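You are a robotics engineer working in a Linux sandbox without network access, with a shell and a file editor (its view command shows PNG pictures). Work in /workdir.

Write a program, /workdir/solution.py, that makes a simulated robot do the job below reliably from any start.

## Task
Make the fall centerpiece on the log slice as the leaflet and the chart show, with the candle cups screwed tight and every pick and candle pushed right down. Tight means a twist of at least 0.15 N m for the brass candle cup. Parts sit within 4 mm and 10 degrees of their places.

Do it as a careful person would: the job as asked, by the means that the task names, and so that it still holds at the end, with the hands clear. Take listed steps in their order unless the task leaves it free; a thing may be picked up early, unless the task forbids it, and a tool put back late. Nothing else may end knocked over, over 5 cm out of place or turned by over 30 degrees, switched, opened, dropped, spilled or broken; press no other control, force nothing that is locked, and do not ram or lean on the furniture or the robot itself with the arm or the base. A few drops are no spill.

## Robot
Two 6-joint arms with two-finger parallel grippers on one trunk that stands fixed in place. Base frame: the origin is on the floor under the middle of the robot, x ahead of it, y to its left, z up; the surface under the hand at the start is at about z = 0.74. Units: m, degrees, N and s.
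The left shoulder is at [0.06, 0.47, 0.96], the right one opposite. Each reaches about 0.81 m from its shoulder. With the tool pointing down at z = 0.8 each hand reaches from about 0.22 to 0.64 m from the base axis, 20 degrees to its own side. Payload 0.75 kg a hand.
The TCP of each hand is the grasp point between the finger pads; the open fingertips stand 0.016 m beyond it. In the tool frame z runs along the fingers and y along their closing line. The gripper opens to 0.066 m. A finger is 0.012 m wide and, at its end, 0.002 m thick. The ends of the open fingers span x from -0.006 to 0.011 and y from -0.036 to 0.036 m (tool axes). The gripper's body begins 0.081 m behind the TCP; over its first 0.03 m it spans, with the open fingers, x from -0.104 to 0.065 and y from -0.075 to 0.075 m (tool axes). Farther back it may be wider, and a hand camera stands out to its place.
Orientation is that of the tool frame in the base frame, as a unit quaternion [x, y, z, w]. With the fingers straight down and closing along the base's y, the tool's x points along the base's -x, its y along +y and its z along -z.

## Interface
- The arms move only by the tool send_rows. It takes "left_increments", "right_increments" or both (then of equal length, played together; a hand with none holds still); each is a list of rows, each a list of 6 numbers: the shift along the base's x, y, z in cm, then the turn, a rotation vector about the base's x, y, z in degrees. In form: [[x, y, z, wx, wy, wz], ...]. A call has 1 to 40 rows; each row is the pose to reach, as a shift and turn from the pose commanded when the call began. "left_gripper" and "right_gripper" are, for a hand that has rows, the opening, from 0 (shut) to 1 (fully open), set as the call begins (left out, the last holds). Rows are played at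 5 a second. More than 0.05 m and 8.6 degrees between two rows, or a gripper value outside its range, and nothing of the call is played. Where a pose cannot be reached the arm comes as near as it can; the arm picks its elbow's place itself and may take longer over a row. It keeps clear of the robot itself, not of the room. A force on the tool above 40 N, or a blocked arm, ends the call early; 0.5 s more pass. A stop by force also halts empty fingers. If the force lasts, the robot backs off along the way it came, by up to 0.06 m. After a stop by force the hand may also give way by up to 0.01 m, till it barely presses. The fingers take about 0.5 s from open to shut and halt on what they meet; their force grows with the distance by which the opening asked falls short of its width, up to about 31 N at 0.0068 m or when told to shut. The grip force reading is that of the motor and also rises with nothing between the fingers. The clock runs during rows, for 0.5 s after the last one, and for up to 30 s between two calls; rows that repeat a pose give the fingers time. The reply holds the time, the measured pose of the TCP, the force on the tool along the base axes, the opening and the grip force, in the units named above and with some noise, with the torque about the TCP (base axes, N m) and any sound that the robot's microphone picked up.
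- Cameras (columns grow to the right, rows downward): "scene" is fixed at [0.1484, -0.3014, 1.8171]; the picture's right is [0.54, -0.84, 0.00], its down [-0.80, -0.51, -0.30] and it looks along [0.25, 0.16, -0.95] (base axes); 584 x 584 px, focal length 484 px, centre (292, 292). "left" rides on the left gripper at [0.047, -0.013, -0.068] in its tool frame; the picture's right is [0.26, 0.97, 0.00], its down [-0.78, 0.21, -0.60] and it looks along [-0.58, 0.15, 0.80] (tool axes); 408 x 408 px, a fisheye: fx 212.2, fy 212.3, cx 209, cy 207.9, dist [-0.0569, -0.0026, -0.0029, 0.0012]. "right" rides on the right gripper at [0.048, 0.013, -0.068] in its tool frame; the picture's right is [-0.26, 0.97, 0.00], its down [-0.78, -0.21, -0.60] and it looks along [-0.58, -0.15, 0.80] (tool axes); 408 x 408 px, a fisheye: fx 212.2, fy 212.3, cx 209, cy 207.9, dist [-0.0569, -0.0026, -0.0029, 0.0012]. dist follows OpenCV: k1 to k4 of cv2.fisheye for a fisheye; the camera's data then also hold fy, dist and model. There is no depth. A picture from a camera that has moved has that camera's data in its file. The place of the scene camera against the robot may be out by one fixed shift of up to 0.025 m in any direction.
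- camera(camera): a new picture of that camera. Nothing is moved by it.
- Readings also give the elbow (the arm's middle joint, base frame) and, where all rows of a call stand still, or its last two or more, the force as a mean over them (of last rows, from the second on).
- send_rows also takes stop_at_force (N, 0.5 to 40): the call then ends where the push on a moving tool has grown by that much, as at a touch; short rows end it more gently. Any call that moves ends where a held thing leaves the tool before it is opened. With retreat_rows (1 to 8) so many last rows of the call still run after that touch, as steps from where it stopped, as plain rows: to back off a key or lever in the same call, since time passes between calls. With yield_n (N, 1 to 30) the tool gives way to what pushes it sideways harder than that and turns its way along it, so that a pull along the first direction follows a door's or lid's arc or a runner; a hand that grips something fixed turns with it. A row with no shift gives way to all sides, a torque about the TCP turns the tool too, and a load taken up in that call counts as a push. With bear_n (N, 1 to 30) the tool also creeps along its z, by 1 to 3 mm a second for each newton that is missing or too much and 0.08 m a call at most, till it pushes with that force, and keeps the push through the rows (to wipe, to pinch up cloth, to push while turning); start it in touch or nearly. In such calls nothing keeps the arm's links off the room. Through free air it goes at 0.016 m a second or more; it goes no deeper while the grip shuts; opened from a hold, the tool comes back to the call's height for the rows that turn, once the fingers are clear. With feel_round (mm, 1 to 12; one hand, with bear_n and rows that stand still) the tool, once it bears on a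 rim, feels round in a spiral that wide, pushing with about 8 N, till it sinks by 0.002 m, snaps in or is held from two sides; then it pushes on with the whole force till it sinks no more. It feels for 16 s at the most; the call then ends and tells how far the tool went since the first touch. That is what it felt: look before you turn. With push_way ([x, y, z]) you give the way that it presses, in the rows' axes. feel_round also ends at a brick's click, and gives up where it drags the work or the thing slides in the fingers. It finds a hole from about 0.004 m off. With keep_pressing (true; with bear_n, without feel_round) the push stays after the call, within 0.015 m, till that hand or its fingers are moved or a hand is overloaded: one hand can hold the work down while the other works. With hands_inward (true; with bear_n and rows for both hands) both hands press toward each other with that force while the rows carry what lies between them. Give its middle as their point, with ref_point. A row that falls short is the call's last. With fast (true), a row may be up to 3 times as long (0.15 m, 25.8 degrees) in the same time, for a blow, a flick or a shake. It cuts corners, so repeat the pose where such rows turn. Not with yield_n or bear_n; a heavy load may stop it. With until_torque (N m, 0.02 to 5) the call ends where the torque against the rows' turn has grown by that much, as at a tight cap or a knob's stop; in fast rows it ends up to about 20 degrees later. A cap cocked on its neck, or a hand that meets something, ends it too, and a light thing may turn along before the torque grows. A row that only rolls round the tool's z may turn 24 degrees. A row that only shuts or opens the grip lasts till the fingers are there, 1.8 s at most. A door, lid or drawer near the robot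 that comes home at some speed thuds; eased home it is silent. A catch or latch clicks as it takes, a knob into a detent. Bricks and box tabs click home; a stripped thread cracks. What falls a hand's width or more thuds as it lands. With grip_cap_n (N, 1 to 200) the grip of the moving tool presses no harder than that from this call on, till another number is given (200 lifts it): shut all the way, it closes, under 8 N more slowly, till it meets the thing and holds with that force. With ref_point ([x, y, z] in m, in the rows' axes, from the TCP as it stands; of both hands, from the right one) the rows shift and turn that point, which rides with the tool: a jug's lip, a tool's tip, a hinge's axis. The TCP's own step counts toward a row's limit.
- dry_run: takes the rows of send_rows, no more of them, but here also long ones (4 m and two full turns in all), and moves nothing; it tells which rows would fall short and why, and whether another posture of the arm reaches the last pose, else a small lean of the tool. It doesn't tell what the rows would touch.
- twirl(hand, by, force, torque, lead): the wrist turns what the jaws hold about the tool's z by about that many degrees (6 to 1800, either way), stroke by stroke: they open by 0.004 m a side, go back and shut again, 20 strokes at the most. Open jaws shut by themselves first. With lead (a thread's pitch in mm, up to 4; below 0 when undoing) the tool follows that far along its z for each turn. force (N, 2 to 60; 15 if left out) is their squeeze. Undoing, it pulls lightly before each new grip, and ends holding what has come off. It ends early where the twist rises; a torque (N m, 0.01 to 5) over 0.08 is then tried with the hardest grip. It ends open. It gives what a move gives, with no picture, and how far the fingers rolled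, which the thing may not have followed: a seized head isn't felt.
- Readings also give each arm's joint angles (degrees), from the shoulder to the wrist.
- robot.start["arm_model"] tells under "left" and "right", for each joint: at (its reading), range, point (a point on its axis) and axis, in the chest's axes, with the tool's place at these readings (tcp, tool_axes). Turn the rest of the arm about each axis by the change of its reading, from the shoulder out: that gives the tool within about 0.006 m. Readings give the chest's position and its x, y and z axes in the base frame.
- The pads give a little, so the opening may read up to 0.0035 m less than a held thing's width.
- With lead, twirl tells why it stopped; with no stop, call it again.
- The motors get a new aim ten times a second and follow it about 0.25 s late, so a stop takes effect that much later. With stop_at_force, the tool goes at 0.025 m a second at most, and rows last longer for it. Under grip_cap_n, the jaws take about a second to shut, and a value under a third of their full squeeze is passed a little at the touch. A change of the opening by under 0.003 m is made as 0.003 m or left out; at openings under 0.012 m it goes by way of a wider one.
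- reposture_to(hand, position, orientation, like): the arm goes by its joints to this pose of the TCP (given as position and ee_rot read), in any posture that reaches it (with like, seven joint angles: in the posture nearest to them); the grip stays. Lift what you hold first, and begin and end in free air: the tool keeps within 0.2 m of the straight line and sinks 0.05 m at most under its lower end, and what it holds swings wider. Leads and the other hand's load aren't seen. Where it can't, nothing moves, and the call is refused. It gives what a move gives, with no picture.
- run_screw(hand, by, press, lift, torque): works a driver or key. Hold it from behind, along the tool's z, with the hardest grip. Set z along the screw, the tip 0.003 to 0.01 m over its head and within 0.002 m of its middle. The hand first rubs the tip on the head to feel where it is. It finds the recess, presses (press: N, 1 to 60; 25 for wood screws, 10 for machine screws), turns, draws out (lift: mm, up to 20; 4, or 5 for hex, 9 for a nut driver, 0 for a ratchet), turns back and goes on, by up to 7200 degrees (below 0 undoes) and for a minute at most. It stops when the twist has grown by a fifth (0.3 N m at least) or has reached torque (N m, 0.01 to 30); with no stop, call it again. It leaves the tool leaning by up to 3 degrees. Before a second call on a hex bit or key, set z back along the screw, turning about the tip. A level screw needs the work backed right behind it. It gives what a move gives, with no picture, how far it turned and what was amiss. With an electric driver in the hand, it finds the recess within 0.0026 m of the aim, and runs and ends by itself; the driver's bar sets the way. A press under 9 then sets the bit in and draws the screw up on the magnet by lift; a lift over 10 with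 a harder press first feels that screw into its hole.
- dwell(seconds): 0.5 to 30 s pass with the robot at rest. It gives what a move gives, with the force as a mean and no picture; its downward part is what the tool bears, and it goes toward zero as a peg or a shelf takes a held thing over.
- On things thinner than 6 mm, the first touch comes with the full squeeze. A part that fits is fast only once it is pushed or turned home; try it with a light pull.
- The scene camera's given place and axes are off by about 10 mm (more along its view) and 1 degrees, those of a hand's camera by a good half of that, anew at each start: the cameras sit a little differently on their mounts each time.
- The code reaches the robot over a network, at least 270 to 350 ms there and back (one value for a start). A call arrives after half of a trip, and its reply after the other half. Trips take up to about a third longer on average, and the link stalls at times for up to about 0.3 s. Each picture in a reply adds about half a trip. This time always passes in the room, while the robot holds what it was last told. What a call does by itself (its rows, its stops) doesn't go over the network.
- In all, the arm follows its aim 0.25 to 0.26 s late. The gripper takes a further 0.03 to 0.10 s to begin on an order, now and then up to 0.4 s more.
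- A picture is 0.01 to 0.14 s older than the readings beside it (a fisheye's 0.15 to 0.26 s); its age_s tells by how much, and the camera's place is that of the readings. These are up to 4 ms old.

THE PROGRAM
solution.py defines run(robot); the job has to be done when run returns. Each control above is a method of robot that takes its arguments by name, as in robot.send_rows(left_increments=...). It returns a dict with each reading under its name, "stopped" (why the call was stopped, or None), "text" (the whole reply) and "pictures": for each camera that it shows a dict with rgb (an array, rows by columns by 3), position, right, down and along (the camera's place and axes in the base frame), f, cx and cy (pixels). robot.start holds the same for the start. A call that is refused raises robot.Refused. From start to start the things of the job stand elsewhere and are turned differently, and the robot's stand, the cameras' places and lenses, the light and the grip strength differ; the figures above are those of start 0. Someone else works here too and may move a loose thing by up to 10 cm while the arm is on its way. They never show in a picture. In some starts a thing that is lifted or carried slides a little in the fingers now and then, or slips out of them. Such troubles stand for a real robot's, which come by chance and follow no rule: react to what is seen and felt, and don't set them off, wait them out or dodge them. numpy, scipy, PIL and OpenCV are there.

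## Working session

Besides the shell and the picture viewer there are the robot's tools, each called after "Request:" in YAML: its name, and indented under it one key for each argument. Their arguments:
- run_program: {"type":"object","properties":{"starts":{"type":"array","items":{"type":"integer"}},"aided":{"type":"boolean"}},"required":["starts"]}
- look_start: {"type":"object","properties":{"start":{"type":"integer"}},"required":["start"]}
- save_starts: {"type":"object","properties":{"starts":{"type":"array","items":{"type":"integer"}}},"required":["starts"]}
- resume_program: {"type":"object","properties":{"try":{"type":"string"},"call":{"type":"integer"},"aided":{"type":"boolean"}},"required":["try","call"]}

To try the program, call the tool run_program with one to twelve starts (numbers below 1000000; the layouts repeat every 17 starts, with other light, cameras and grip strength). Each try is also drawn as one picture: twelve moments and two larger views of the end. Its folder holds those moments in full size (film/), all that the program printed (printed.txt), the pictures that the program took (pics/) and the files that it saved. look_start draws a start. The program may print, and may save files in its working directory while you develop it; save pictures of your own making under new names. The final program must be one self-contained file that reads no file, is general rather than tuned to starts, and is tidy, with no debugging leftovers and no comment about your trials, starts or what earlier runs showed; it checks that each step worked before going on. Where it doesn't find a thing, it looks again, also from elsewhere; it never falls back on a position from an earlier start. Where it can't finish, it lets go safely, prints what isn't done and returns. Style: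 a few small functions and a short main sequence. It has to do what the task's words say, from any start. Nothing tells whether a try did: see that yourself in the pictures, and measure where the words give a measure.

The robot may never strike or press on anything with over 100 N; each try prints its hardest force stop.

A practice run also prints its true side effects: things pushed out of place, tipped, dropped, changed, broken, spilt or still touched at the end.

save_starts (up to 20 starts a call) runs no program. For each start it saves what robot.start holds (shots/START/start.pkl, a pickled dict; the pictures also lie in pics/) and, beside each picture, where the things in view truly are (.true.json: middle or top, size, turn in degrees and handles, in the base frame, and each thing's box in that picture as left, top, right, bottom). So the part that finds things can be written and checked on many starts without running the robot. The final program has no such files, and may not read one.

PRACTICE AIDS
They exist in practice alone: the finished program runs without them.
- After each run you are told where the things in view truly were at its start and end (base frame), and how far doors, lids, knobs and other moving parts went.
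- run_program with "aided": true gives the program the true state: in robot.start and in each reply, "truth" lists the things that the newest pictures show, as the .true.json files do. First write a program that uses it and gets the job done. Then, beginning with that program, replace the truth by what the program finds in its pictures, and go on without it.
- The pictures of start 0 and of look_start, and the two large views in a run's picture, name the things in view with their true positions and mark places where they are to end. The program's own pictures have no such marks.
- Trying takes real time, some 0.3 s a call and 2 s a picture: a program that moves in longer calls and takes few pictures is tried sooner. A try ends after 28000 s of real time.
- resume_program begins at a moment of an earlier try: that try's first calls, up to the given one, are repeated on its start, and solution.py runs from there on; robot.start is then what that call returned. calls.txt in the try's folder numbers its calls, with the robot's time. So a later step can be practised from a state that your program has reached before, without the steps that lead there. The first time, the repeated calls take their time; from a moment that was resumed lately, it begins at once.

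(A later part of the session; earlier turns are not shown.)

Request:
run_program:
  starts: [114,116,118,119,120,121,123,124,129,130]

```text
start 114: the program ran to its end; ended at 3729 s after 1774 calls; force stops 0; side effects: cp red1 on the floor; picture: runs/036_start114/film.png
truly, at the start (base frame, m): drilled log slice middle [0.486, -0.033, 0.76], turned -96.0 degrees; green hydrangea pick middle [0.55, -0.248, 0.783], turned -90.0 degrees; orange pumpkin pick middle [0.55, -0.32, 0.782], turned -43.0 degrees; red rose pick middle [0.586, -0.451, 0.753], turned -117.0 degrees; pine cone pick middle [0.477, -0.246, 0.787], turned 51.0 degrees; orange pumpkin pick middle [0.478, -0.392, 0.782], turned 98.0 degrees; white rose pick middle [0.48, -0.321, 0.777], turned 145.0 degrees; white rose pick middle [0.48, 0.198, 0.777], turned -168.0 degrees; orange pumpkin pick middle [0.554, 0.401, 0.774], turned -114.0 degrees; pine cone pick middle [0.55, 0.197, 0.787], turned -74.0 degrees; red rose pick middle [0.458, 0.398, 0.754], turned 156.0 degrees; orange pumpkin pick middle [0.478, 0.27, 0.782], turned 20.0 degrees; green hydrangea pick middle [0.55, 0.27, 0.783], turned 67.0 degrees; little chalk sign middle [0.621, 0.27, 0.782], turned -90.0 degrees; yellow taper candle middle [0.622, -0.32, 0.807], turned -90.0 degrees; yellow taper candle middle [0.622, 0.198, 0.807], turned -90.0 degrees
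truly, at the end (base frame, m): drilled log slice middle [0.482, -0.034, 0.76], turned -97.0 degrees; green hydrangea pick middle [0.55, -0.248, 0.783], turned -90.0 degrees; orange pumpkin pick middle [0.563, -0.123, 0.786], turned 30.0 degrees; red rose pick middle [0.196, 0.247, 0.013], turned 9.0 degrees; pine cone pick middle [0.477, -0.246, 0.787], turned 51.0 degrees; orange pumpkin pick middle [0.408, -0.13, 0.786], turned 9.0 degrees; white rose pick middle [0.48, -0.321, 0.777], turned 145.0 degrees; white rose pick middle [0.48, 0.198, 0.777], turned -168.0 degrees; orange pumpkin pick middle [0.434, 0.077, 0.786], turned 173.0 degrees; pine cone pick middle [0.55, 0.197, 0.787], turned -74.0 degrees; red rose pick middle [0.513, -0.151, 0.781], turned 40.0 degrees; orange pumpkin pick middle [0.583, 0.031, 0.786], turned 22.0 degrees; green hydrangea pick middle [0.55, 0.27, 0.783], turned 67.0 degrees; little chalk sign middle [0.362, -0.018, 0.786], turned -97.0 degrees; yellow taper candle middle [0.622, -0.32, 0.807], turned -90.0 degrees; yellow taper candle middle [0.622, 0.198, 0.807], turned -90.0 degrees
Looking again, as the red rose fell between the hands.
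Looking again, as a red rose is not to be seen.
Looking again, as the red rose is not where it was.
Looking again, as a red rose is not to be seen.
Looking again, as a red rose is not to be seen.
Looking again, as the arm was stopped on its way.
Looking again, as the arm was stopped on its way.
Looking again, as a red rose is not to be seen.
Stopped, as a red rose could not be put in its place.
Not done: red rose, white rose, white rose, hydrangea, hydrangea, pine cone, pine cone, candle, candle, candle.

start 116: the program ran to its end; ended at 7538 s after 3954 calls; force stops 0; side effects: none; picture: runs/036_start116/film.png
truly, at the start (base frame, m): drilled log slice middle [0.461, -0.077, 0.76], turned -89.0 degrees; green hydrangea pick middle [0.55, -0.298, 0.783], turned -90.0 degrees; orange pumpkin pick middle [0.55, -0.37, 0.782], turned -43.0 degrees; red rose pick middle [0.613, -0.575, 0.753], turned -119.0 degrees; pine cone pick middle [0.477, -0.296, 0.787], turned 51.0 degrees; orange pumpkin pick middle [0.475, -0.493, 0.774], turned -123.0 degrees; white rose pick middle [0.48, -0.371, 0.777], turned 145.0 degrees; white rose pick middle [0.444, 0.152, 0.769], turned -89.0 degrees; orange pumpkin pick middle [0.549, 0.368, 0.774], turned 15.0 degrees; pine cone pick middle [0.55, 0.147, 0.787], turned -74.0 degrees; red rose pick middle [0.363, 0.342, 0.753], turned 53.0 degrees; orange pumpkin pick middle [0.425, 0.22, 0.774], turned 28.0 degrees; green hydrangea pick middle [0.55, 0.22, 0.783], turned 67.0 degrees; little chalk sign middle [0.621, 0.22, 0.782], turned -90.0 degrees; yellow taper candle middle [0.622, -0.37, 0.807], turned -90.0 degrees; yellow taper candle middle [0.622, 0.148, 0.807], turned -90.0 degrees
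truly, at the end (base frame, m): drilled log slice middle [0.458, -0.082, 0.76], turned -89.0 degrees; red rose pick middle [0.509, -0.192, 0.781], turned 147.0 degrees; pine cone pick middle [0.451, -0.202, 0.791], turned -39.0 degrees; orange pumpkin pick middle [0.398, -0.186, 0.786], turned 149.0 degrees; white rose pick middle [0.356, -0.15, 0.781], turned 54.0 degrees; white rose pick middle [0.355, -0.018, 0.781], turned -110.0 degrees; orange pumpkin pick middle [0.393, 0.02, 0.786], turned 7.0 degrees; pine cone pick middle [0.445, 0.04, 0.791], turned -113.0 degrees; red rose pick middle [0.503, 0.031, 0.781], turned -89.0 degrees; orange pumpkin pick middle [0.547, -0.002, 0.786], turned 59.0 degrees; little chalk sign middle [0.338, -0.084, 0.785], turned -89.0 degrees; yellow taper candle middle [0.437, -0.119, 0.844], turned -178.0 degrees; yellow taper candle middle [0.5, -0.081, 0.844], turned -91.0 degrees; yellow taper candle middle [0.354, 0.263, 0.75], turned -33.0 degrees; brass candle cup middle [0.436, -0.046, 0.789], turned -18.0 degrees; brass candle cup middle [0.5, -0.081, 0.789], turned -42.0 degrees
Looking again, as the candle cup does not get tight.
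Looking again, as the candle cup does not get tight.
Looking again, as the candle cup does not get tight.
Looking again, as the candle cup does not get tight.
Looking again, as the way is out of reach.
Looking again, as the candle cup does not get tight.
Looking again, as the way is out of reach.
Looking again, as a candle is not to be seen.
Looking again, as a candle is not to be seen.
Looking again, as a candle is not to be seen.
Looking again, as a candle is not to be seen.
Looking again, as a candle is not to be seen.
Looking again, as a candle is not to be seen.
Stopped, as a candle could not be put in its place.
Not done: candle.

start 118: the program ran to its end; ended at 4368 s after 1934 calls; force stops 0; side effects: none; picture: runs/036_start118/film.png
truly, at the start (base frame, m): drilled log slice middle [0.457, -0.07, 0.76], turned -85.0 degrees; green hydrangea pick middle [0.5, -0.298, 0.783], turned -90.0 degrees; orange pumpkin pick middle [0.5, -0.37, 0.782], turned -43.0 degrees; red rose pick middle [0.498, -0.442, 0.777], turned 4.0 degrees; pine cone pick middle [0.427, -0.296, 0.787], turned 51.0 degrees; orange pumpkin pick middle [0.404, -0.483, 0.774], turned 128.0 degrees; white rose pick middle [0.43, -0.371, 0.777], turned 145.0 degrees; white rose pick middle [0.43, 0.148, 0.777], turned -168.0 degrees; orange pumpkin pick middle [0.511, 0.356, 0.757], turned 159.0 degrees; pine cone pick middle [0.5, 0.147, 0.787], turned -74.0 degrees; red rose pick middle [0.401, 0.338, 0.753], turned 90.0 degrees; orange pumpkin pick middle [0.428, 0.22, 0.782], turned 20.0 degrees; green hydrangea pick middle [0.5, 0.22, 0.783], turned 67.0 degrees; little chalk sign middle [0.571, 0.22, 0.782], turned -90.0 degrees; yellow taper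 candle middle [0.572, -0.37, 0.807], turned -90.0 degrees; yellow taper candle middle [0.572, 0.148, 0.807], turned -90.0 degrees
truly, at the end (base frame, m): drilled log slice middle [0.455, -0.071, 0.76], turned -85.0 degrees; green hydrangea pick middle [0.572, -0.089, 0.787], turned -37.0 degrees; orange pumpkin pick middle [0.552, -0.141, 0.786], turned -119.0 degrees; red rose pick middle [0.509, -0.177, 0.781], turned -29.0 degrees; pine cone pick middle [0.457, -0.191, 0.791], turned 94.0 degrees; orange pumpkin pick middle [0.403, -0.178, 0.786], turned 42.0 degrees; white rose pick middle [0.36, -0.144, 0.781], turned 160.0 degrees; white rose pick middle [0.35, -0.017, 0.781], turned -162.0 degrees; orange pumpkin pick middle [0.385, 0.026, 0.786], turned 47.0 degrees; pine cone pick middle [0.438, 0.046, 0.791], turned -139.0 degrees; red rose pick middle [0.49, 0.044, 0.781], turned -86.0 degrees; orange pumpkin pick middle [0.54, 0.013, 0.786], turned 115.0 degrees; green hydrangea pick middle [0.568, -0.033, 0.787], turned 154.0 degrees; little chalk sign middle [0.336, -0.081, 0.785], turned -86.0 degrees; yellow taper candle middle [0.437, -0.109, 0.844], turned -174.0 degrees; yellow taper candle middle [0.497, -0.068, 0.844], turned -64.0 degrees
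The centerpiece is done.

start 119: the program ran to its end; ended at 4917 s after 2205 calls; force stops 0; side effects: none; picture: runs/036_start119/film.png
truly, at the start (base frame, m): drilled log slice middle [0.369, -0.123, 0.76], turned -94.0 degrees; green hydrangea pick middle [0.4, -0.348, 0.783], turned -90.0 degrees; orange pumpkin pick middle [0.4, -0.42, 0.782], turned -43.0 degrees; red rose pick middle [0.398, -0.492, 0.777], turned 4.0 degrees; pine cone pick middle [0.327, -0.346, 0.787], turned 51.0 degrees; orange pumpkin pick middle [0.287, -0.5, 0.774], turned 1.0 degrees; white rose pick middle [0.33, -0.421, 0.777], turned 145.0 degrees; white rose pick middle [0.33, 0.098, 0.777], turned -168.0 degrees; orange pumpkin pick middle [0.508, 0.307, 0.774], turned 43.0 degrees; pine cone pick middle [0.4, 0.097, 0.787], turned -74.0 degrees; red rose pick middle [0.241, 0.294, 0.753], turned 104.0 degrees; orange pumpkin pick middle [0.328, 0.17, 0.782], turned 20.0 degrees; green hydrangea pick middle [0.4, 0.17, 0.783], turned 67.0 degrees; little chalk sign middle [0.471, 0.17, 0.782], turned -90.0 degrees; yellow taper candle middle [0.472, -0.42, 0.807], turned -90.0 degrees; yellow taper candle middle [0.472, 0.098, 0.807], turned -90.0 degrees
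truly, at the end (base frame, m): drilled log slice middle [0.368, -0.123, 0.76], turned -95.0 degrees; green hydrangea pick middle [0.483, -0.162, 0.787], turned -102.0 degrees; orange pumpkin pick middle [0.453, -0.209, 0.786], turned -138.0 degrees; red rose pick middle [0.405, -0.235, 0.781], turned -87.0 degrees; pine cone pick middle [0.351, -0.24, 0.791], turned -44.0 degrees; orange pumpkin pick middle [0.298, -0.22, 0.786], turned -93.0 degrees; white rose pick middle [0.261, -0.18, 0.781], turned 48.0 degrees; white rose pick middle [0.274, -0.051, 0.781], turned -172.0 degrees; orange pumpkin pick middle [0.315, -0.015, 0.786], turned -52.0 degrees; pine cone pick middle [0.371, -0.004, 0.791], turned -110.0 degrees; red rose pick middle [0.426, -0.017, 0.781], turned 130.0 degrees; orange pumpkin pick middle [0.467, -0.053, 0.786], turned -94.0 degrees; green hydrangea pick middle [0.486, -0.105, 0.787], turned -95.0 degrees; little chalk sign middle [0.249, -0.113, 0.785], turned -95.0 degrees; yellow taper candle middle [0.344, -0.157, 0.844], turned 179.0 degrees; yellow taper candle middle [0.41, -0.127, 0.844], turned -15.0 degrees
The centerpiece is done.

start 120: the program ran to its end; ended at 5488 s after 2559 calls; force stops 0; side effects: none; picture: runs/036_start120/film.png
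truly, at the start (base frame, m): drilled log slice middle [0.487, -0.07, 0.76], turned -89.0 degrees; green hydrangea pick middle [0.55, -0.298, 0.783], turned -90.0 degrees; orange pumpkin pick middle [0.55, -0.37, 0.782], turned -43.0 degrees; red rose pick middle [0.592, -0.502, 0.753], turned -51.0 degrees; pine cone pick middle [0.347, -0.206, 0.762], turned 40.0 degrees; orange pumpkin pick middle [0.431, -0.479, 0.774], turned -178.0 degrees; white rose pick middle [0.48, -0.371, 0.777], turned 145.0 degrees; white rose pick middle [0.48, 0.148, 0.777], turned -168.0 degrees; orange pumpkin pick middle [0.54, 0.335, 0.774], turned -86.0 degrees; pine cone pick middle [0.55, 0.147, 0.787], turned -74.0 degrees; red rose pick middle [0.335, 0.288, 0.753], turned 139.0 degrees; orange pumpkin pick middle [0.478, 0.22, 0.782], turned 20.0 degrees; green hydrangea pick middle [0.55, 0.22, 0.783], turned 67.0 degrees; little chalk sign middle [0.621, 0.22, 0.782], turned -90.0 degrees; yellow taper candle middle [0.622, -0.37, 0.807], turned -90.0 degrees; yellow taper candle middle [0.622, 0.148, 0.807], turned -90.0 degrees
truly, at the end (base frame, m): drilled log slice middle [0.484, -0.069, 0.76], turned -89.0 degrees; green hydrangea pick middle [0.6, -0.095, 0.787], turned 88.0 degrees; orange pumpkin pick middle [0.576, -0.146, 0.786], turned -113.0 degrees; red rose pick middle [0.534, -0.178, 0.781], turned -141.0 degrees; pine cone pick middle [0.477, -0.189, 0.791], turned -35.0 degrees; orange pumpkin pick middle [0.424, -0.173, 0.786], turned 93.0 degrees; white rose pick middle [0.382, -0.136, 0.781], turned 58.0 degrees; white rose pick middle [0.381, -0.009, 0.781], turned 86.0 degrees; orange pumpkin pick middle [0.42, 0.033, 0.786], turned -169.0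 degrees; pine cone pick middle [0.473, 0.05, 0.791], turned -115.0 degrees; red rose pick middle [0.529, 0.042, 0.781], turned 173.0 degrees; orange pumpkin pick middle [0.575, 0.01, 0.786], turned -89.0 degrees; green hydrangea pick middle [0.602, -0.039, 0.787], turned 59.0 degrees; little chalk sign middle [0.364, -0.071, 0.785], turned -89.0 degrees; yellow taper candle middle [0.464, -0.105, 0.844], turned 174.0 degrees; yellow taper candle middle [0.526, -0.068, 0.844], turned -161.0 degrees
Looking again, as the candle cup does not get tight.
The centerpiece is done.

start 121: the program ran to its end; ended at 4798 s after 2159 calls; force stops 0; side effects: none; picture: runs/036_start121/film.png
truly, at the start (base frame, m): drilled log slice middle [0.342, -0.114, 0.76], turned -84.0 degrees; green hydrangea pick middle [0.4, -0.348, 0.783], turned -90.0 degrees; orange pumpkin pick middle [0.4, -0.42, 0.782], turned -43.0 degrees; red rose pick middle [0.4, -0.569, 0.753], turned 159.0 degrees; pine cone pick middle [0.327, -0.346, 0.787], turned 51.0 degrees; orange pumpkin pick middle [0.25, -0.521, 0.757], turned -108.0 degrees; white rose pick middle [0.33, -0.421, 0.777], turned 145.0 degrees; white rose pick middle [0.33, 0.098, 0.777], turned -168.0 degrees; orange pumpkin pick middle [0.418, 0.319, 0.774], turned -148.0 degrees; pine cone pick middle [0.4, 0.097, 0.787], turned -74.0 degrees; red rose pick middle [0.23, 0.249, 0.753], turned 91.0 degrees; orange pumpkin pick middle [0.328, 0.17, 0.782], turned 20.0 degrees; green hydrangea pick middle [0.4, 0.17, 0.783], turned 67.0 degrees; little chalk sign middle [0.471, 0.17, 0.782], turned -90.0 degrees; yellow taper candle middle [0.472, -0.42, 0.807], turned -90.0 degrees; yellow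 taper candle middle [0.472, 0.098, 0.807], turned -90.0 degrees
truly, at the end (base frame, m): drilled log slice middle [0.342, -0.115, 0.76], turned -83.0 degrees; green hydrangea pick middle [0.46, -0.129, 0.787], turned -174.0 degrees; orange pumpkin pick middle [0.442, -0.182, 0.786], turned -126.0 degrees; red rose pick middle [0.4, -0.222, 0.781], turned 62.0 degrees; pine cone pick middle [0.347, -0.235, 0.791], turned -12.0 degrees; orange pumpkin pick middle [0.292, -0.224, 0.786], turned -166.0 degrees; white rose pick middle [0.25, -0.191, 0.781], turned 142.0 degrees; white rose pick middle [0.234, -0.063, 0.781], turned -130.0 degrees; orange pumpkin pick middle [0.268, -0.02, 0.786], turned 129.0 degrees; pine cone pick middle [0.32, 0.004, 0.791], turned -125.0 degrees; red rose pick middle [0.373, 0.002, 0.781], turned -53.0 degrees; orange pumpkin pick middle [0.422, -0.027, 0.786], turned -61.0 degrees; green hydrangea pick middle [0.453, -0.076, 0.787], turned -65.0 degrees; little chalk sign middle [0.223, -0.129, 0.785], turned -84.0 degrees; yellow taper candle middle [0.325, -0.154, 0.844], turned -173.0 degrees; yellow taper candle middle [0.384, -0.11, 0.844], turned -80.0 degrees
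Looking again, as the fingers met something beside the sign.
The centerpiece is done.

start 123: the program ran to its end; ended at 6819 s after 3114 calls; force stops 0; side effects: none; picture: runs/036_start123/film.png
truly, at the start (base frame, m): drilled log slice middle [0.459, -0.132, 0.76], turned -89.0 degrees; green hydrangea pick middle [0.55, -0.348, 0.783], turned -90.0 degrees; orange pumpkin pick middle [0.55, -0.42, 0.782], turned -43.0 degrees; red rose pick middle [0.59, -0.559, 0.753], turned -17.0 degrees; pine cone pick middle [0.477, -0.347, 0.787], turned 51.0 degrees; orange pumpkin pick middle [0.542, -0.583, 0.774], turned -23.0 degrees; white rose pick middle [0.479, -0.421, 0.777], turned 145.0 degrees; white rose pick middle [0.48, 0.098, 0.777], turned -168.0 degrees; orange pumpkin pick middle [0.596, 0.302, 0.774], turned 39.0 degrees; pine cone pick middle [0.55, 0.097, 0.787], turned -74.0 degrees; red rose pick middle [0.387, 0.231, 0.753], turned 152.0 degrees; orange pumpkin pick middle [0.429, 0.187, 0.757], turned -21.0 degrees; green hydrangea pick middle [0.55, 0.17, 0.783], turned 67.0 degrees; little chalk sign middle [0.621, 0.17, 0.782], turned -90.0 degrees; yellow taper candle middle [0.622, -0.42, 0.807], turned -90.0 degrees; yellow taper candle middle [0.622, 0.098, 0.807], turned -90.0 degrees
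truly, at the end (base frame, m): drilled log slice middle [0.455, -0.134, 0.76], turned -88.0 degrees; green hydrangea pick middle [0.572, -0.156, 0.787], turned 112.0 degrees; orange pumpkin pick middle [0.55, -0.208, 0.786], turned -132.0 degrees; red rose pick middle [0.504, -0.244, 0.781], turned 36.0 degrees; pine cone pick middle [0.452, -0.254, 0.791], turned -37.0 degrees; orange pumpkin pick middle [0.398, -0.239, 0.786], turned -109.0 degrees; white rose pick middle [0.358, -0.201, 0.781], turned 156.0 degrees; white rose pick middle [0.349, -0.076, 0.781], turned 48.0 degrees; orange pumpkin pick middle [0.39, -0.032, 0.786], turned -99.0 degrees; pine cone pick middle [0.442, -0.015, 0.791], turned -92.0 degrees; red rose pick middle [0.499, -0.023, 0.781], turned 130.0 degrees; orange pumpkin pick middle [0.542, -0.053, 0.786], turned 59.0 degrees; green hydrangea pick middle [0.57, -0.102, 0.787], turned -180.0 degrees; little chalk sign middle [0.336, -0.139, 0.785], turned -88.0 degrees; yellow taper candle middle [0.435, -0.171, 0.844], turned -174.0 degrees; yellow taper candle middle [0.497, -0.132, 0.844], turned 115.0 degrees
Looking again, as the red rose fell between the hands.
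Looking again, as the hydrangea did not stay in its place.
Looking again, as the hydrangea fell between the hands.
Looking again, as the hydrangea fell between the hands.
Looking again, as the hydrangea fell between the hands.
The centerpiece is done.

start 124: the program ran to its end; ended at 4700 s after 2065 calls; force stops 0; side effects: none; picture: runs/036_start124/film.png
truly, at the start (base frame, m): drilled log slice middle [0.376, -0.015, 0.76], turned -96.0 degrees; green hydrangea pick middle [0.4, -0.248, 0.783], turned -90.0 degrees; orange pumpkin pick middle [0.4, -0.32, 0.782], turned -43.0 degrees; red rose pick middle [0.398, -0.392, 0.777], turned 4.0 degrees; pine cone pick middle [0.327, -0.247, 0.787], turned 51.0 degrees; orange pumpkin pick middle [0.303, -0.455, 0.774], turned 121.0 degrees; white rose pick middle [0.329, -0.321, 0.777], turned 145.0 degrees; white rose pick middle [0.33, 0.198, 0.777], turned -168.0 degrees; orange pumpkin pick middle [0.4, 0.342, 0.782], turned -121.0 degrees; pine cone pick middle [0.401, 0.197, 0.787], turned -74.0 degrees; red rose pick middle [0.208, 0.388, 0.753], turned 47.0 degrees; orange pumpkin pick middle [0.328, 0.27, 0.782], turned 20.0 degrees; green hydrangea pick middle [0.4, 0.27, 0.783], turned 67.0 degrees; little chalk sign middle [0.471, 0.27, 0.782], turned -90.0 degrees; yellow taper candle middle [0.472, -0.32, 0.807], turned -90.0 degrees; yellow taper candle middle [0.472, 0.198, 0.807], turned -90.0 degrees
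truly, at the end (base frame, m): drilled log slice middle [0.375, -0.017, 0.76], turned -97.0 degrees; green hydrangea pick middle [0.488, -0.059, 0.787], turned -7.0 degrees; orange pumpkin pick middle [0.457, -0.105, 0.786], turned -110.0 degrees; red rose pick middle [0.405, -0.132, 0.781], turned -29.0 degrees; pine cone pick middle [0.354, -0.135, 0.791], turned 34.0 degrees; orange pumpkin pick middle [0.301, -0.112, 0.786], turned 25.0 degrees; white rose pick middle [0.265, -0.071, 0.781], turned 47.0 degrees; white rose pick middle [0.283, 0.057, 0.781], turned -176.0 degrees; orange pumpkin pick middle [0.325, 0.092, 0.786], turned 163.0 degrees; pine cone pick middle [0.379, 0.102, 0.791], turned -79.0 degrees; red rose pick middle [0.432, 0.09, 0.781], turned -68.0 degrees; orange pumpkin pick middle [0.475, 0.05, 0.786], turned -45.0 degrees; green hydrangea pick middle [0.492, -0.004, 0.787], turned -98.0 degrees; little chalk sign middle [0.256, -0.003, 0.785], turned -96.0 degrees; yellow taper candle middle [0.35, -0.05, 0.844], turned 178.0 degrees; yellow taper candle middle [0.417, -0.022, 0.844], turned 33.0 degrees
Looking again, as the red rose does not go into its place.
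The centerpiece is done.

start 129: the program ran to its end; ended at 3541 s after 1702 calls; force stops 0; side effects: cp red1 on the floor; picture: runs/036_start129/film.png
truly, at the start (base frame, m): drilled log slice middle [0.484, -0.074, 0.76], turned -89.0 degrees; green hydrangea pick middle [0.55, -0.298, 0.783], turned -90.0 degrees; orange pumpkin pick middle [0.55, -0.37, 0.782], turned -43.0 degrees; red rose pick middle [0.622, -0.535, 0.753], turned 64.0 degrees; pine cone pick middle [0.43, -0.234, 0.769], turned 124.0 degrees; orange pumpkin pick middle [0.463, -0.475, 0.774], turned -105.0 degrees; white rose pick middle [0.48, -0.371, 0.777], turned 145.0 degrees; white rose pick middle [0.48, 0.148, 0.777], turned -168.0 degrees; orange pumpkin pick middle [0.559, 0.326, 0.774], turned -152.0 degrees; pine cone pick middle [0.55, 0.147, 0.787], turned -74.0 degrees; red rose pick middle [0.476, 0.293, 0.777], turned -27.0 degrees; orange pumpkin pick middle [0.478, 0.22, 0.782], turned 20.0 degrees; green hydrangea pick middle [0.55, 0.22, 0.783], turned 67.0 degrees; little chalk sign middle [0.621, 0.22, 0.782], turned -90.0 degrees; yellow taper candle middle [0.622, -0.37, 0.807], turned -90.0 degrees; yellow taper candle middle [0.622, 0.148, 0.807], turned -90.0 degrees
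truly, at the end (base frame, m): drilled log slice middle [0.479, -0.078, 0.76], turned -89.0 degrees; green hydrangea pick middle [0.55, -0.298, 0.783], turned -90.0 degrees; orange pumpkin pick middle [0.573, -0.155, 0.786], turned 60.0 degrees; red rose pick middle [0.314, -0.541, 0.013], turned 166.0 degrees; pine cone pick middle [0.427, -0.238, 0.77], turned 120.0 degrees; orange pumpkin pick middle [0.419, -0.182, 0.786], turned 164.0 degrees; white rose pick middle [0.48, -0.371, 0.777], turned 145.0 degrees; white rose pick middle [0.481, 0.15, 0.777], turned -168.0 degrees; orange pumpkin pick middle [0.417, 0.023, 0.786], turned 114.0 degrees; pine cone pick middle [0.55, 0.147, 0.787], turned -74.0 degrees; red rose pick middle [0.526, -0.188, 0.781], turned 3.0 degrees; orange pumpkin pick middle [0.57, 0.002, 0.786], turned -80.0 degrees; green hydrangea pick middle [0.55, 0.22, 0.783], turned 67.0 degrees; little chalk sign middle [0.359, -0.08, 0.785], turned -89.0 degrees; yellow taper candle middle [0.622, -0.37, 0.807], turned -90.0 degrees; yellow taper candle middle [0.622, 0.148, 0.807], turned -90.0 degrees
Looking again, as the red rose fell between the hands.
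Looking again, as a red rose is not to be seen.
Looking again, as the fingers met something beside the red rose.
Looking again, as a red rose is not to be seen.
Looking again, as a red rose is not to be seen.
Looking again, as the red rose is not in the fingers.
Looking again, as a red rose is not to be seen.
Looking again, as a red rose is not to be seen.
Stopped, as a red rose could not be put in its place.
Not done: red rose, white rose, white rose, hydrangea, hydrangea, pine cone, pine cone, candle, candle, candle.

start 130: the program ran to its end; ended at 4732 s after 2024 calls; force stops 0; side effects: none; picture: runs/036_start130/film.png
truly, at the start (base frame, m): drilled log slice middle [0.382, -0.08, 0.76], turned -89.0 degrees; green hydrangea pick middle [0.45, -0.298, 0.783], turned -90.0 degrees; orange pumpkin pick middle [0.45, -0.37, 0.782], turned -43.0 degrees; red rose pick middle [0.445, -0.522, 0.753], turned 68.0 degrees; pine cone pick middle [0.377, -0.297, 0.787], turned 51.0 degrees; orange pumpkin pick middle [0.324, -0.459, 0.757], turned 16.0 degrees; white rose pick middle [0.379, -0.371, 0.777], turned 145.0 degrees; white rose pick middle [0.38, 0.148, 0.777], turned -168.0 degrees; orange pumpkin pick middle [0.467, 0.346, 0.774], turned -37.0 degrees; pine cone pick middle [0.451, 0.147, 0.787], turned -74.0 degrees; red rose pick middle [0.284, 0.369, 0.753], turned -5.0 degrees; orange pumpkin pick middle [0.337, 0.236, 0.774], turned -112.0 degrees; green hydrangea pick middle [0.45, 0.22, 0.783], turned 67.0 degrees; little chalk sign middle [0.521, 0.22, 0.782], turned -90.0 degrees; yellow taper candle middle [0.522, 0.148, 0.807], turned -90.0 degrees; yellow taper candle middle [0.522, 0.292, 0.807], turned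 -90.0 degrees
truly, at the end (base frame, m): drilled log slice middle [0.381, -0.081, 0.76], turned -89.0 degrees; green hydrangea pick middle [0.497, -0.107, 0.787], turned -179.0 degrees; orange pumpkin pick middle [0.474, -0.157, 0.786], turned -132.0 degrees; red rose pick middle [0.428, -0.191, 0.781], turned -41.0 degrees; pine cone pick middle [0.374, -0.2, 0.791], turned 23.0 degrees; orange pumpkin pick middle [0.321, -0.185, 0.786], turned -53.0 degrees; white rose pick middle [0.282, -0.147, 0.781], turned 145.0 degrees; white rose pick middle [0.28, -0.019, 0.781], turned -166.0 degrees; orange pumpkin pick middle [0.317, 0.021, 0.786], turned -126.0 degrees; pine cone pick middle [0.371, 0.04, 0.791], turned -143.0 degrees; red rose pick middle [0.425, 0.029, 0.781], turned 54.0 degrees; orange pumpkin pick middle [0.471, -0.001, 0.786], turned -11.0 degrees; green hydrangea pick middle [0.498, -0.049, 0.787], turned -90.0 degrees; little chalk sign middle [0.262, -0.083, 0.785], turned -90.0 degrees; yellow taper candle middle [0.361, -0.117, 0.844], turned -178.0 degrees; yellow taper candle middle [0.424, -0.08, 0.844], turned 153.0 degrees
Looking again, as the red rose fell between the hands.
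The centerpiece is done.
```

```bash
cd /workdir && for s in 114 129 123 130; do echo == $s; grep -n -B9 "fell between" runs/036_start$s/notes.txt | grep -v "slack" | sed -E 's/Tq \[[^]]*\]//; s/ +/ /g' | cut -c1-170; done
```

```text
== 114
227- gripped p [ 604.2 -460.1 755.7] tilt 7.2 F [-0.3 -0.1 5.1] w 0.0333 3.9 
228- lifted p [ 602.2 -460.6 790.3] tilt 7.4 F [-0.4 -0.5 -1.3] w 0.0258 4.3 
229- pre [-0.1 -0.4 2.2] [ 0.402 -0.795 0.454]
231- hold: likeness 0.96 centre [-3.7 4.6 -4. ] tip [ 21.4 -21.7 17.1] axis [ 0.598 -0.625 0.502]
232- cost 85.4 least 0.0
233- regrip 1.3927849532781944 2.6716406864579767e-12
234- taker off [ 2.8 -3.2 1.3] p [306. 27.5 992.5] tilt 53.0 F [ 2.7 -0.3 -0.1] w 0.0176 0.2 
235- taker shut p [304.8 28.2 992.4] tilt 53.0 F [2.3 0.9 0.7] w 0.0126 32.8 
236:TROUBLE the red rose fell between the hands
== 129
206- lifted p [ 603. -537.4 794.4] tilt 0.1 F [ 3.1 0.3 -0.9] w 0.0288 5.1 
207- pre [-0.2 -0.3 2.1] [-0.855 -0.495 0.155]
209- hold: likeness 0.95 centre [ 3.3 2.3 -4. ] tip [-29.8 -16.7 13.4] axis [-0.79 -0.453 0.414]
210- cost 92.8 least 0.0
211- regrip 0.10303273559742294 2.6716406864579767e-12
212- taker off [-0. -0.1 -0.4] p [362.8 24.9 997.3] tilt 55.4 F [-0.2 0.6 1.8] w 0.0183 0.1 
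213- taker shut p [362.5 25.1 995.6] tilt 55.1 F [-0.9 0.6 1.4] w 0.0012 33.2 
214- [1068 stopped: stopped in row 1 (left hand): the held thing left the tool; the commanded pose is now the measured one]
215:TROUBLE the red rose fell between the hands
== 123
236- hold: likeness 0.95 centre [ 4.6 -3. -4.3] tip [-23.9 19.9 16.3] axis [-0.679 0.546 0.491]
237- cost 100.4 least 0.0
238- regrip 0.3172178342439018 2.6716406864579767e-12
239- taker off [-0.3 1. 0.9] p [303.1 25.5 995.9] tilt 54.4 F [-2.1 2.1 0.1] w 0.0185 0.1 
240- taker shut p [304.2 25.6 994.8] tilt 54.1 F [-1.1 3.3 -0.6] w 0.0018 32.9 
241- taker off [-0. 1.9 -0.3] p [334.4 0.5 995. ] tilt 57.1 F [-0.7 -0.6 0.4] w 0.0642 0.0 
242- taker shut p [333.6 1.2 994.8] tilt 57.1 F [-0.2 -0.5 1.3] w 0.033 12.1 
243- [1300 stopped: stopped in row 1 (right hand): the held thing left the tool; the commanded pose is now the measured one]
244:TROUBLE the red rose fell between the hands
--
397- hold: likeness 0.94 centre [-1.9 0.6 5.1] tip [45. 0.2 2. ] axis [ 0.998 -0.007 -0.065]
398- cost 247.2 least 1.8
399- regrip 0.0855458379152445 0.14241973996144494
400- taker off [-0.4 -0.2 1.4] p [ 301.5 19.9 1020.5] tilt 57.1 F [-0.8 1.6 0.1] w 0.0182 0.0 
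401- taker shut p [ 303.3 21. 1017.3] tilt 56.5 F [-0.7 3.2 1. ] w 0.0018 32.7 
402- taker off [-1. -0.9 0.1] p [323.8 -2.5 989.9] tilt 59.1 F [-0.6 0.2 1.2] w 0.0611 0.0 
403- taker shut p [322.9 -1.2 990.7] tilt 59.2 F [0.4 2.1 2.2] w 0.0333 14.1 
404- [2130 stopped: stopped in row 1 (right hand): the held thing left the tool; the commanded pose is now the measured one]
405:TROUBLE the hydrangea fell between the hands
--
417- hold: likeness 0.76 centre [ 2.8 -0.2 3.1] tip [ 30. 2.3 -35.2] axis [ 0.579 0.051 -0.814]
418- cost inf least 1.8
419- regrip 32.26027437439674 0.14281222827992296
420- taker off [-0. -0.4 1.3] p [ 331.2 -9.5 1033.3] tilt 57.5 F [-0.4 0.2 -1. ] w 0.0182 0.1 
421- [2237 stopped: stopped in row 2 (right hand): the held thing left the tool; the commanded pose is now the measured one]
422- taker shut p [ 331.7 -9.6 1033.7] tilt 57.5 F [ 0.4 -1.8 0.4] w 0.0016 33.2 stopped in row 2 (right hand): the held thing left the tool; the commanded pose is now th
423- taker off [-1.7 -2.3 2.1] p [330. -1.9 988.3] tilt 56.0 F [ 1.7 1.9 -0.1] w 0.0614 0.0 
424- taker shut p [328.4 -1.1 988.3] tilt 55.9 F [ 1.8 2.2 -1.1] w 0.032 11.8 
425- [2248 stopped: stopped in row 2 (right hand): the held thing left the tool; the commanded pose is now the measured one]
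426:TROUBLE the hydrangea fell between the hands
--
438- hold: likeness 0.95 centre [-5.1 -0.2 4.5] tip [38.3 16. 12.4] axis [0.923 0.345 0.168]
439- cost 185.2 least 1.8
440- regrip 0.02241287836975019 0.14241973996144494
441- taker off [-0.4 0.3 1.2] p [ 293.4 15. 1010.4] tilt 57.6 F [ 0.8 -1.5 -1. ] w 0.0177 0.1 
442- taker shut p [ 293.4 16.3 1009.4] tilt 57.0 F [-0.4 -1.6 -0.1] w 0.0018 32.8 
443- taker off [-0.2 -0.3 1. ] p [327.3 -2.9 991.6] tilt 59.0 F [ 0. -0.2 0.2] w 0.0606 0.1 
444- taker shut p [326.6 -2. 992. ] tilt 59.3 F [-0.6 0.4 2.5] w 0.0328 11.4 
445- [2361 stopped: stopped in row 1 (right hand): the held thing left the tool; the commanded pose is now the measured one]
446:TROUBLE the hydrangea fell between the hands
== 130
260- hold: likeness 0.90 centre [-0. -1.3 -2.6] tip [-40.2 3.8 8.5] axis [-0.957 0.121 0.265]
261- cost 160.2 least 0.0
262- regrip 0.0345316651050382 2.6716406864579767e-12
263- taker off [-0.4 0.2 1.1] p [363.4 -19.3 998.5] tilt 57.3 F [ 2.3 2.4 -0.4] w 0.0179 0.0 
264- taker shut p [363. -19. 997.4] tilt 57.3 F [3.6 2.4 0.5] w 0.0018 33.2 
265- taker off [-0.1 0.5 0.5] p [328. 1.9 992.9] tilt 57.3 F [0.1 0.2 0.8] w 0.0642 0.0 
266- taker shut p [328.1 2.2 991.9] tilt 57.2 F [-0.3 1. 1.7] w 0.0345 11.9 
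267- [1322 stopped: stopped in row 1 (left hand): the held thing left the tool; the commanded pose is now the measured one]
268:TROUBLE the red rose fell between the hands
```

```bash
cd /workdir && cat /tmp/cl.py; python3 /tmp/cl.py 036_start129 1058 1070; python3 /tmp/cl.py 036_start123 1294 1302;  python3 /tmp/cl.py 036_start130 1316 1324; python3 /tmp/cl.py 036_start123 2124 2131; grep -c "taker shut" runs/036_*/notes.txt; grep -h "held thing left" runs/036_*/notes.txt | wc -l
```

```text
import pickle,sys
s,lg=pickle.load(open('/workdir/runs/%s/log.pkl'%sys.argv[1],'rb'))
for i in range(int(sys.argv[2]),int(sys.argv[3])):
    n,k,r=lg[i-1]
    if n!='send_rows': print(i,n); continue
    print(i,' '.join('%s=%s'%(a.replace('_increments','').replace('_gripper','G'),len(b) if isinstance(b,list) else round(b,2)) for a,b in k.items()),'| L',r['left_gripper_width'],r['left_grip_force'],'R',r['right_gripper_width'],r['right_grip_force'],(r['stopped'] or '')[:60],[l for l in r['text'].split('\n') if 'thud' in l or 'sound' in l] or '')
1058 camera
1059 right=19 | L 0.066 0.0 R 0.0249 4.6  
1060 camera
1061 left=6 | L 0.066 0.0 R 0.0249 4.8  
1062 right=40 | L 0.066 0.1 R 0.0249 4.6  
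1063 left=25 grip_cap_n=200 leftG=0.27 | L 0.0183 0.1 R 0.0249 4.2  
1064 left=10 | L 0.0183 0.0 R 0.0249 4.3  
1065 left=11 | L 0.0183 0.3 R 0.0249 4.3  
1066 left=3 | L 0.0183 0.1 R 0.0249 4.7  
1067 left=3 grip_cap_n=30 leftG=0.0 | L 0.0012 33.2 R 0.0366 9.8  
1068 right=3 grip_cap_n=200 rightG=0.83 | L 0.0 23.3 R 0.0543 0.1 stopped in row 1 (left hand): the held thing left the tool;  
1069 right=15 | L 0.0 23.9 R 0.0543 0.1  ['heard: thud, thud, thud, thud']
1294 left=18 | L 0.0016 32.7 R 0.052 0.1  
1295 right=34 grip_cap_n=200 rightG=0.97 | L 0.0016 33.0 R 0.0642 0.0  
1296 right=10 | L 0.0016 33.2 R 0.0642 0.0  
1297 right=11 | L 0.0016 33.1 R 0.0642 0.0  
1298 right=3 | L 0.0016 32.7 R 0.0642 0.0  
1299 right=3 grip_cap_n=14 rightG=0.0 | L 0.0013 33.1 R 0.033 12.1  
1300 left=3 grip_cap_n=200 leftG=0.29 | L 0.0195 0.0 R 0.0198 0.1 stopped in row 1 (right hand): the held thing left the tool; ['heard: thud']
1301 left=15 | L 0.0195 0.0 R 0.0 25.9  
1316 right=22 | L 0.0561 0.2 R 0.0014 32.8  
1317 left=39 grip_cap_n=200 leftG=0.97 | L 0.0642 0.0 R 0.0016 32.9  
1318 left=10 | L 0.0642 0.0 R 0.0016 32.6  
1319 left=11 | L 0.0642 0.1 R 0.0016 33.2  
1320 left=3 | L 0.0642 0.0 R 0.0016 32.9  
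1321 left=3 grip_cap_n=14 leftG=0.0 | L 0.0345 11.9 R 0.0014 32.9  
1322 right=3 grip_cap_n=200 rightG=0.29 | L 0.0237 0.1 R 0.0193 0.1 stopped in row 1 (left hand): the held thing left the tool;  ['heard: thud']
1323 right=15 | L 0.0 0.1 R 0.0193 0.1  
2124 right=40 grip_cap_n=200 rightG=0.92 | L 0.0016 33.0 R 0.0611 0.1  
2125 right=3 grip_cap_n=200 rightG=0.92 | L 0.0016 32.8 R 0.0611 0.0  
2126 right=10 | L 0.0016 33.2 R 0.0611 0.1  
2127 right=11 | L 0.0016 32.9 R 0.0611 0.0  
2128 right=3 | L 0.0016 32.8 R 0.0611 0.0  
2129 right=3 grip_cap_n=14 rightG=0.0 | L 0.0013 33.4 R 0.0333 14.1  
2130 left=3 grip_cap_n=200 leftG=0.29 | L 0.0192 0.0 R 0.0 20.3 stopped in row 1 (right hand): the held thing left the tool; ['heard: thud']
runs/036_start114/notes.txt:3
runs/036_start116/notes.txt:4
runs/036_start118/notes.txt:2
runs/036_start119/notes.txt:2
runs/036_start120/notes.txt:6
runs/036_start121/notes.txt:8
runs/036_start123/notes.txt:18
runs/036_start124/notes.txt:2
runs/036_start129/notes.txt:1
runs/036_start130/notes.txt:8
13
```

```bash
cd /workdir && cat > /tmp/ho.py <<'E'
import pickle,sys,glob
for run in sorted(glob.glob('/workdir/runs/%s_*'%sys.argv[1])):
    s,lg=pickle.load(open(run+'/log.pkl','rb'))
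    for i,(n,k,r) in enumerate(lg[:-2]):
        if n!='send_rows': continue
        for h,o in (('left','right'),('right','left')):
            if k.get(h+'_gripper')==0 and lg[i+1][1].get(o+'_gripper',0)>0 and r[h+'_position'][2]>0.9:
                f=lambda r:'T %.4f %4.1f G %.4f %4.1f'%(r[h+'_gripper_width'],r[h+'_grip_force'],r[o+'_gripper_width'],r[o+'_grip_force'])
                print(run[-3:],i+1,h[0],k['grip_cap_n'],'|',f(r),'|',f(lg[i+1][2]),'|',f(lg[i+2][2])[:13],'|',f(lg[i+3][2])[:13],'LEFT' if lg[i+1][2]['stopped'] else '')
E
python3 /tmp/ho.py 036
```

```text
114 1148 l 30 | T 0.0126 32.8 G 0.0258  5.6 | T 0.0123 33.0 G 0.0437  0.0 | T 0.0000 25.9 | T 0.0000 25.5 
114 1274 r 30 | T 0.0031 32.5 G 0.0328  9.5 | T 0.0022 33.3 G 0.0510  0.1 | T 0.0017 32.9 | T 0.0017 33.2 
114 1283 l 14 | T 0.0235 12.1 G 0.0014 32.4 | T 0.0252 14.5 G 0.0193  0.0 | T 0.0252 14.6 | T 0.0252 14.5 
116 2512 l 30 | T 0.0020 20.7 G 0.0360  7.5 | T 0.0017 20.9 G 0.0542  0.0 | T 0.0017 21.0 | T 0.0017 21.0 
116 2521 r 14 | T 0.0197 12.0 G 0.0017 21.2 | T 0.0229 13.5 G 0.0197  0.0 | T 0.0229 13.9 | T 0.0229 13.4 
116 2612 r 30 | T 0.0020 21.2 G 0.0406  8.3 | T 0.0017 21.2 G 0.0589  0.0 | T 0.0020 21.2 | T 0.0020 21.2 
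116 2621 l 14 | T 0.0186 12.0 G 0.0017 21.1 | T 0.0215 14.0 G 0.0197  0.0 | T 0.0215 14.0 | T 0.0215 14.3 
118 1208 r 30 | T 0.0016 33.0 G 0.0374  7.5 | T 0.0013 33.5 G 0.0556  0.0 | T 0.0016 32.4 | T 0.0016 32.2 
118 1217 l 14 | T 0.0190 11.8 G 0.0013 32.6 | T 0.0218 16.5 G 0.0195  0.0 | T 0.0218 16.0 | T 0.0218 16.1 
119 1501 r 30 | T 0.0017 33.0 G 0.0368  8.4 | T 0.0014 33.1 G 0.0551  0.0 | T 0.0014 33.1 | T 0.0014 33.0 
119 1510 l 14 | T 0.0473 12.5 G 0.0014 33.0 | T 0.0371  9.7 G 0.0194  0.0 | T 0.0261 11.7 | T 0.0261 11.4 
120 1400 l 30 | T 0.0015 29.3 G 0.0378  8.3 | T 0.0017 28.9 G 0.0561  0.0 | T 0.0017 29.0 | T 0.0017 29.4 
120 1409 r 14 | T 0.0340 11.8 G 0.0015 28.9 | T 0.0250 11.3 G 0.0193  0.1 | T 0.0231 12.8 | T 0.0231 12.0 
120 1874 l 30 | T 0.0015 28.3 G 0.0384 18.3 | T 0.0015 28.9 G 0.0559  0.0 | T 0.0015 29.5 | T 0.0015 28.9 
120 1883 r 14 | T 0.0367 11.1 G 0.0017 29.6 | T 0.0286 10.5 G 0.0195  0.1 | T 0.0225 12.7 | T 0.0225 13.0 
120 1982 l 30 | T 0.0044 29.3 G 0.0418 10.5 | T 0.0044 29.1 G 0.0596  0.0 | T 0.0044 29.2 | T 0.0044 28.9 
120 1991 r 25 | T 0.0407 22.7 G 0.0046 28.9 | T 0.0407 22.6 G 0.0227  0.2 | T 0.0407 23.4 | T 0.0407 22.5 
121 961 r 30 | T 0.0029 28.2 G 0.0049 28.2 | T 0.0029 28.0 G 0.0230  0.1 | T 0.0029 28.1 | T 0.0029 27.9 
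121 970 l 30 | T 0.0049 28.2 G 0.0029 28.3 | T 0.0049 28.5 G 0.0209  0.2 | T 0.0049 28.1 | T 0.0049 27.6 
121 1179 l 30 | T 0.0048 28.0 G 0.0382 10.6 | T 0.0048 28.2 G 0.0563  0.0 | T 0.0048 28.2 | T 0.0048 28.3 
121 1188 r 25 | T 0.0403 25.1 G 0.0048 28.3 | T 0.0403 25.2 G 0.0228  0.0 | T 0.0403 25.3 | T 0.0403 24.9 
121 1353 l 30 | T 0.0015 28.4 G 0.0415  9.6 | T 0.0017 28.1 G 0.0600  0.0 | T 0.0017 28.1 | T 0.0017 27.9 
121 1363 r 14 | T 0.0440 13.2 G 0.0015 27.9 | T 0.0313 11.2 G 0.0196  0.0 | T 0.0252 12.3 | T 0.0252 11.9 
121 1474 r 30 | T 0.0041 28.0 G 0.0364  9.3 | T 0.0041 28.2 G 0.0547  0.1 | T 0.0020 27.9 | T 0.0020 28.2 
121 1483 l 14 | T 0.0292 15.8 G 0.0020 28.3 | T 0.0264 13.1 G 0.0196  0.0 | T 0.0252 11.9 | T 0.0252 11.8 
123 902 r 30 | T 0.0034 33.0 G 0.0569 33.6 | T 0.0029 33.0 G 0.0660  0.1 | T 0.0029 33.0 | T 0.0029 32.8 
123 911 l 30 | T 0.0047 32.9 G 0.0029 33.0 | T 0.0047 33.2 G 0.0208  0.1 | T 0.0047 33.4 | T 0.0047 32.6 
123 1065 r 30 | T 0.0047 33.0 G 0.0361 10.0 | T 0.0047 32.7 G 0.0541  0.0 | T 0.0047 33.2 | T 0.0047 32.8 
123 1074 l 25 | T 0.0400 22.9 G 0.0047 32.9 | T 0.0400 22.2 G 0.0226  0.1 | T 0.0400 21.9 | T 0.0400 22.4 
123 1290 l 30 | T 0.0018 32.9 G 0.0338  8.4 | T 0.0013 32.5 G 0.0520  0.1 | T 0.0013 33.3 | T 0.0013 32.9 
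123 1299 r 14 | T 0.0330 12.1 G 0.0013 33.1 | T 0.0198  0.1 G 0.0195  0.0 | T 0.0000 25.9 | T 0.0000 25.7 LEFT
123 1402 r 30 | T 0.0013 33.6 G 0.0416  8.8 | T 0.0013 34.5 G 0.0595  0.0 | T 0.0016 33.1 | T 0.0016 33.5 
123 1411 l 14 | T 0.0177 11.6 G 0.0016 32.8 | T 0.0211 16.5 G 0.0195  0.1 | T 0.0211 16.7 | T 0.0211 16.4 
123 1557 r 30 | T 0.0013 33.0 G 0.0400  8.6 | T 0.0013 33.2 G 0.0585  0.0 | T 0.0016 32.9 | T 0.0016 32.7 
123 1566 l 14 | T 0.0338 11.8 G 0.0013 32.8 | T 0.0276 11.0 G 0.0195  0.0 | T 0.0252 11.8 | T 0.0252 12.2 
123 2118 l 30 | T 0.0018 32.7 G 0.0312  8.5 | T 0.0013 32.6 G 0.0489  0.0 | T 0.0016 33.3 | T 0.0016 32.9 
123 2129 r 14 | T 0.0333 14.1 G 0.0013 33.4 | T 0.0000 20.3 G 0.0192  0.0 | T 0.0000 19.6 | T 0.0000 19.9 LEFT
123 2237 l 30 | T 0.0016 33.2 G 0.0185  7.3 | T 0.0016 33.0 G 0.0364  0.0 | T 0.0016 33.3 | T 0.0016 33.1 
123 2247 r 14 | T 0.0320 11.8 G 0.0013 33.3 | T 0.0153  0.0 G 0.0195  0.1 | T 0.0000 25.9 | T 0.0000 25.5 LEFT
123 2350 l 30 | T 0.0018 32.8 G 0.0356  8.5 | T 0.0016 33.2 G 0.0538  0.1 | T 0.0016 33.2 | T 0.0016 33.1 
123 2360 r 14 | T 0.0328 11.4 G 0.0013 33.2 | T 0.0226  0.1 G 0.0192  0.0 | T 0.0000 25.5 | T 0.0000 26.1 LEFT
123 2465 l 30 | T 0.0018 32.9 G 0.0398 10.3 | T 0.0016 33.0 G 0.0580  0.1 | T 0.0016 33.1 | T 0.0016 33.5 
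123 2474 r 14 | T 0.0268 11.7 G 0.0013 32.9 | T 0.0234 11.8 G 0.0192  0.1 | T 0.0234 11.9 | T 0.0234 12.4 
124 1445 r 30 | T 0.0016 25.8 G 0.0372  8.9 | T 0.0018 26.8 G 0.0554  0.0 | T 0.0018 26.0 | T 0.0018 26.4 
124 1454 l 14 | T 0.0260 11.6 G 0.0013 25.6 | T 0.0218 12.1 G 0.0195  0.1 | T 0.0216 12.3 | T 0.0216 12.3 
129 1067 l 30 | T 0.0012 33.2 G 0.0366  9.8 | T 0.0000 23.3 G 0.0543  0.1 | T 0.0000 23.9 | T 0.0000 24.2 LEFT
130 1039 l 30 | T 0.0046 32.8 G 0.0368  9.9 | T 0.0046 32.9 G 0.0547  0.0 | T 0.0044 32.8 | T 0.0044 33.4 
130 1048 r 25 | T 0.0389 23.2 G 0.0044 32.7 | T 0.0389 23.0 G 0.0223  0.1 | T 0.0389 23.0 | T 0.0389 22.5 
130 1226 l 30 | T 0.0014 32.5 G 0.0382  9.8 | T 0.0016 32.5 G 0.0561  0.1 | T 0.0016 33.1 | T 0.0016 33.0 
130 1235 r 14 | T 0.0340 10.6 G 0.0016 32.6 | T 0.0255 11.2 G 0.0198  0.1 | T 0.0230 11.3 | T 0.0230 12.0 
130 1312 r 30 | T 0.0018 33.2 G 0.0384  9.6 | T 0.0014 33.2 G 0.0561  0.1 | T 0.0014 32.5 | T 0.0014 33.1 
130 1321 l 14 | T 0.0345 11.9 G 0.0014 32.9 | T 0.0237  0.1 G 0.0193  0.1 | T 0.0000  0.1 | T 0.0000  0.0 LEFT
130 1424 l 30 | T 0.0016 33.5 G 0.0334  7.9 | T 0.0014 33.1 G 0.0517  0.0 | T 0.0016 33.2 | T 0.0016 33.5 
130 1434 r 14 | T 0.0177 12.6 G 0.0014 33.0 | T 0.0209 15.2 G 0.0193  0.1 | T 0.0212 15.5 | T 0.0212 15.8 
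```

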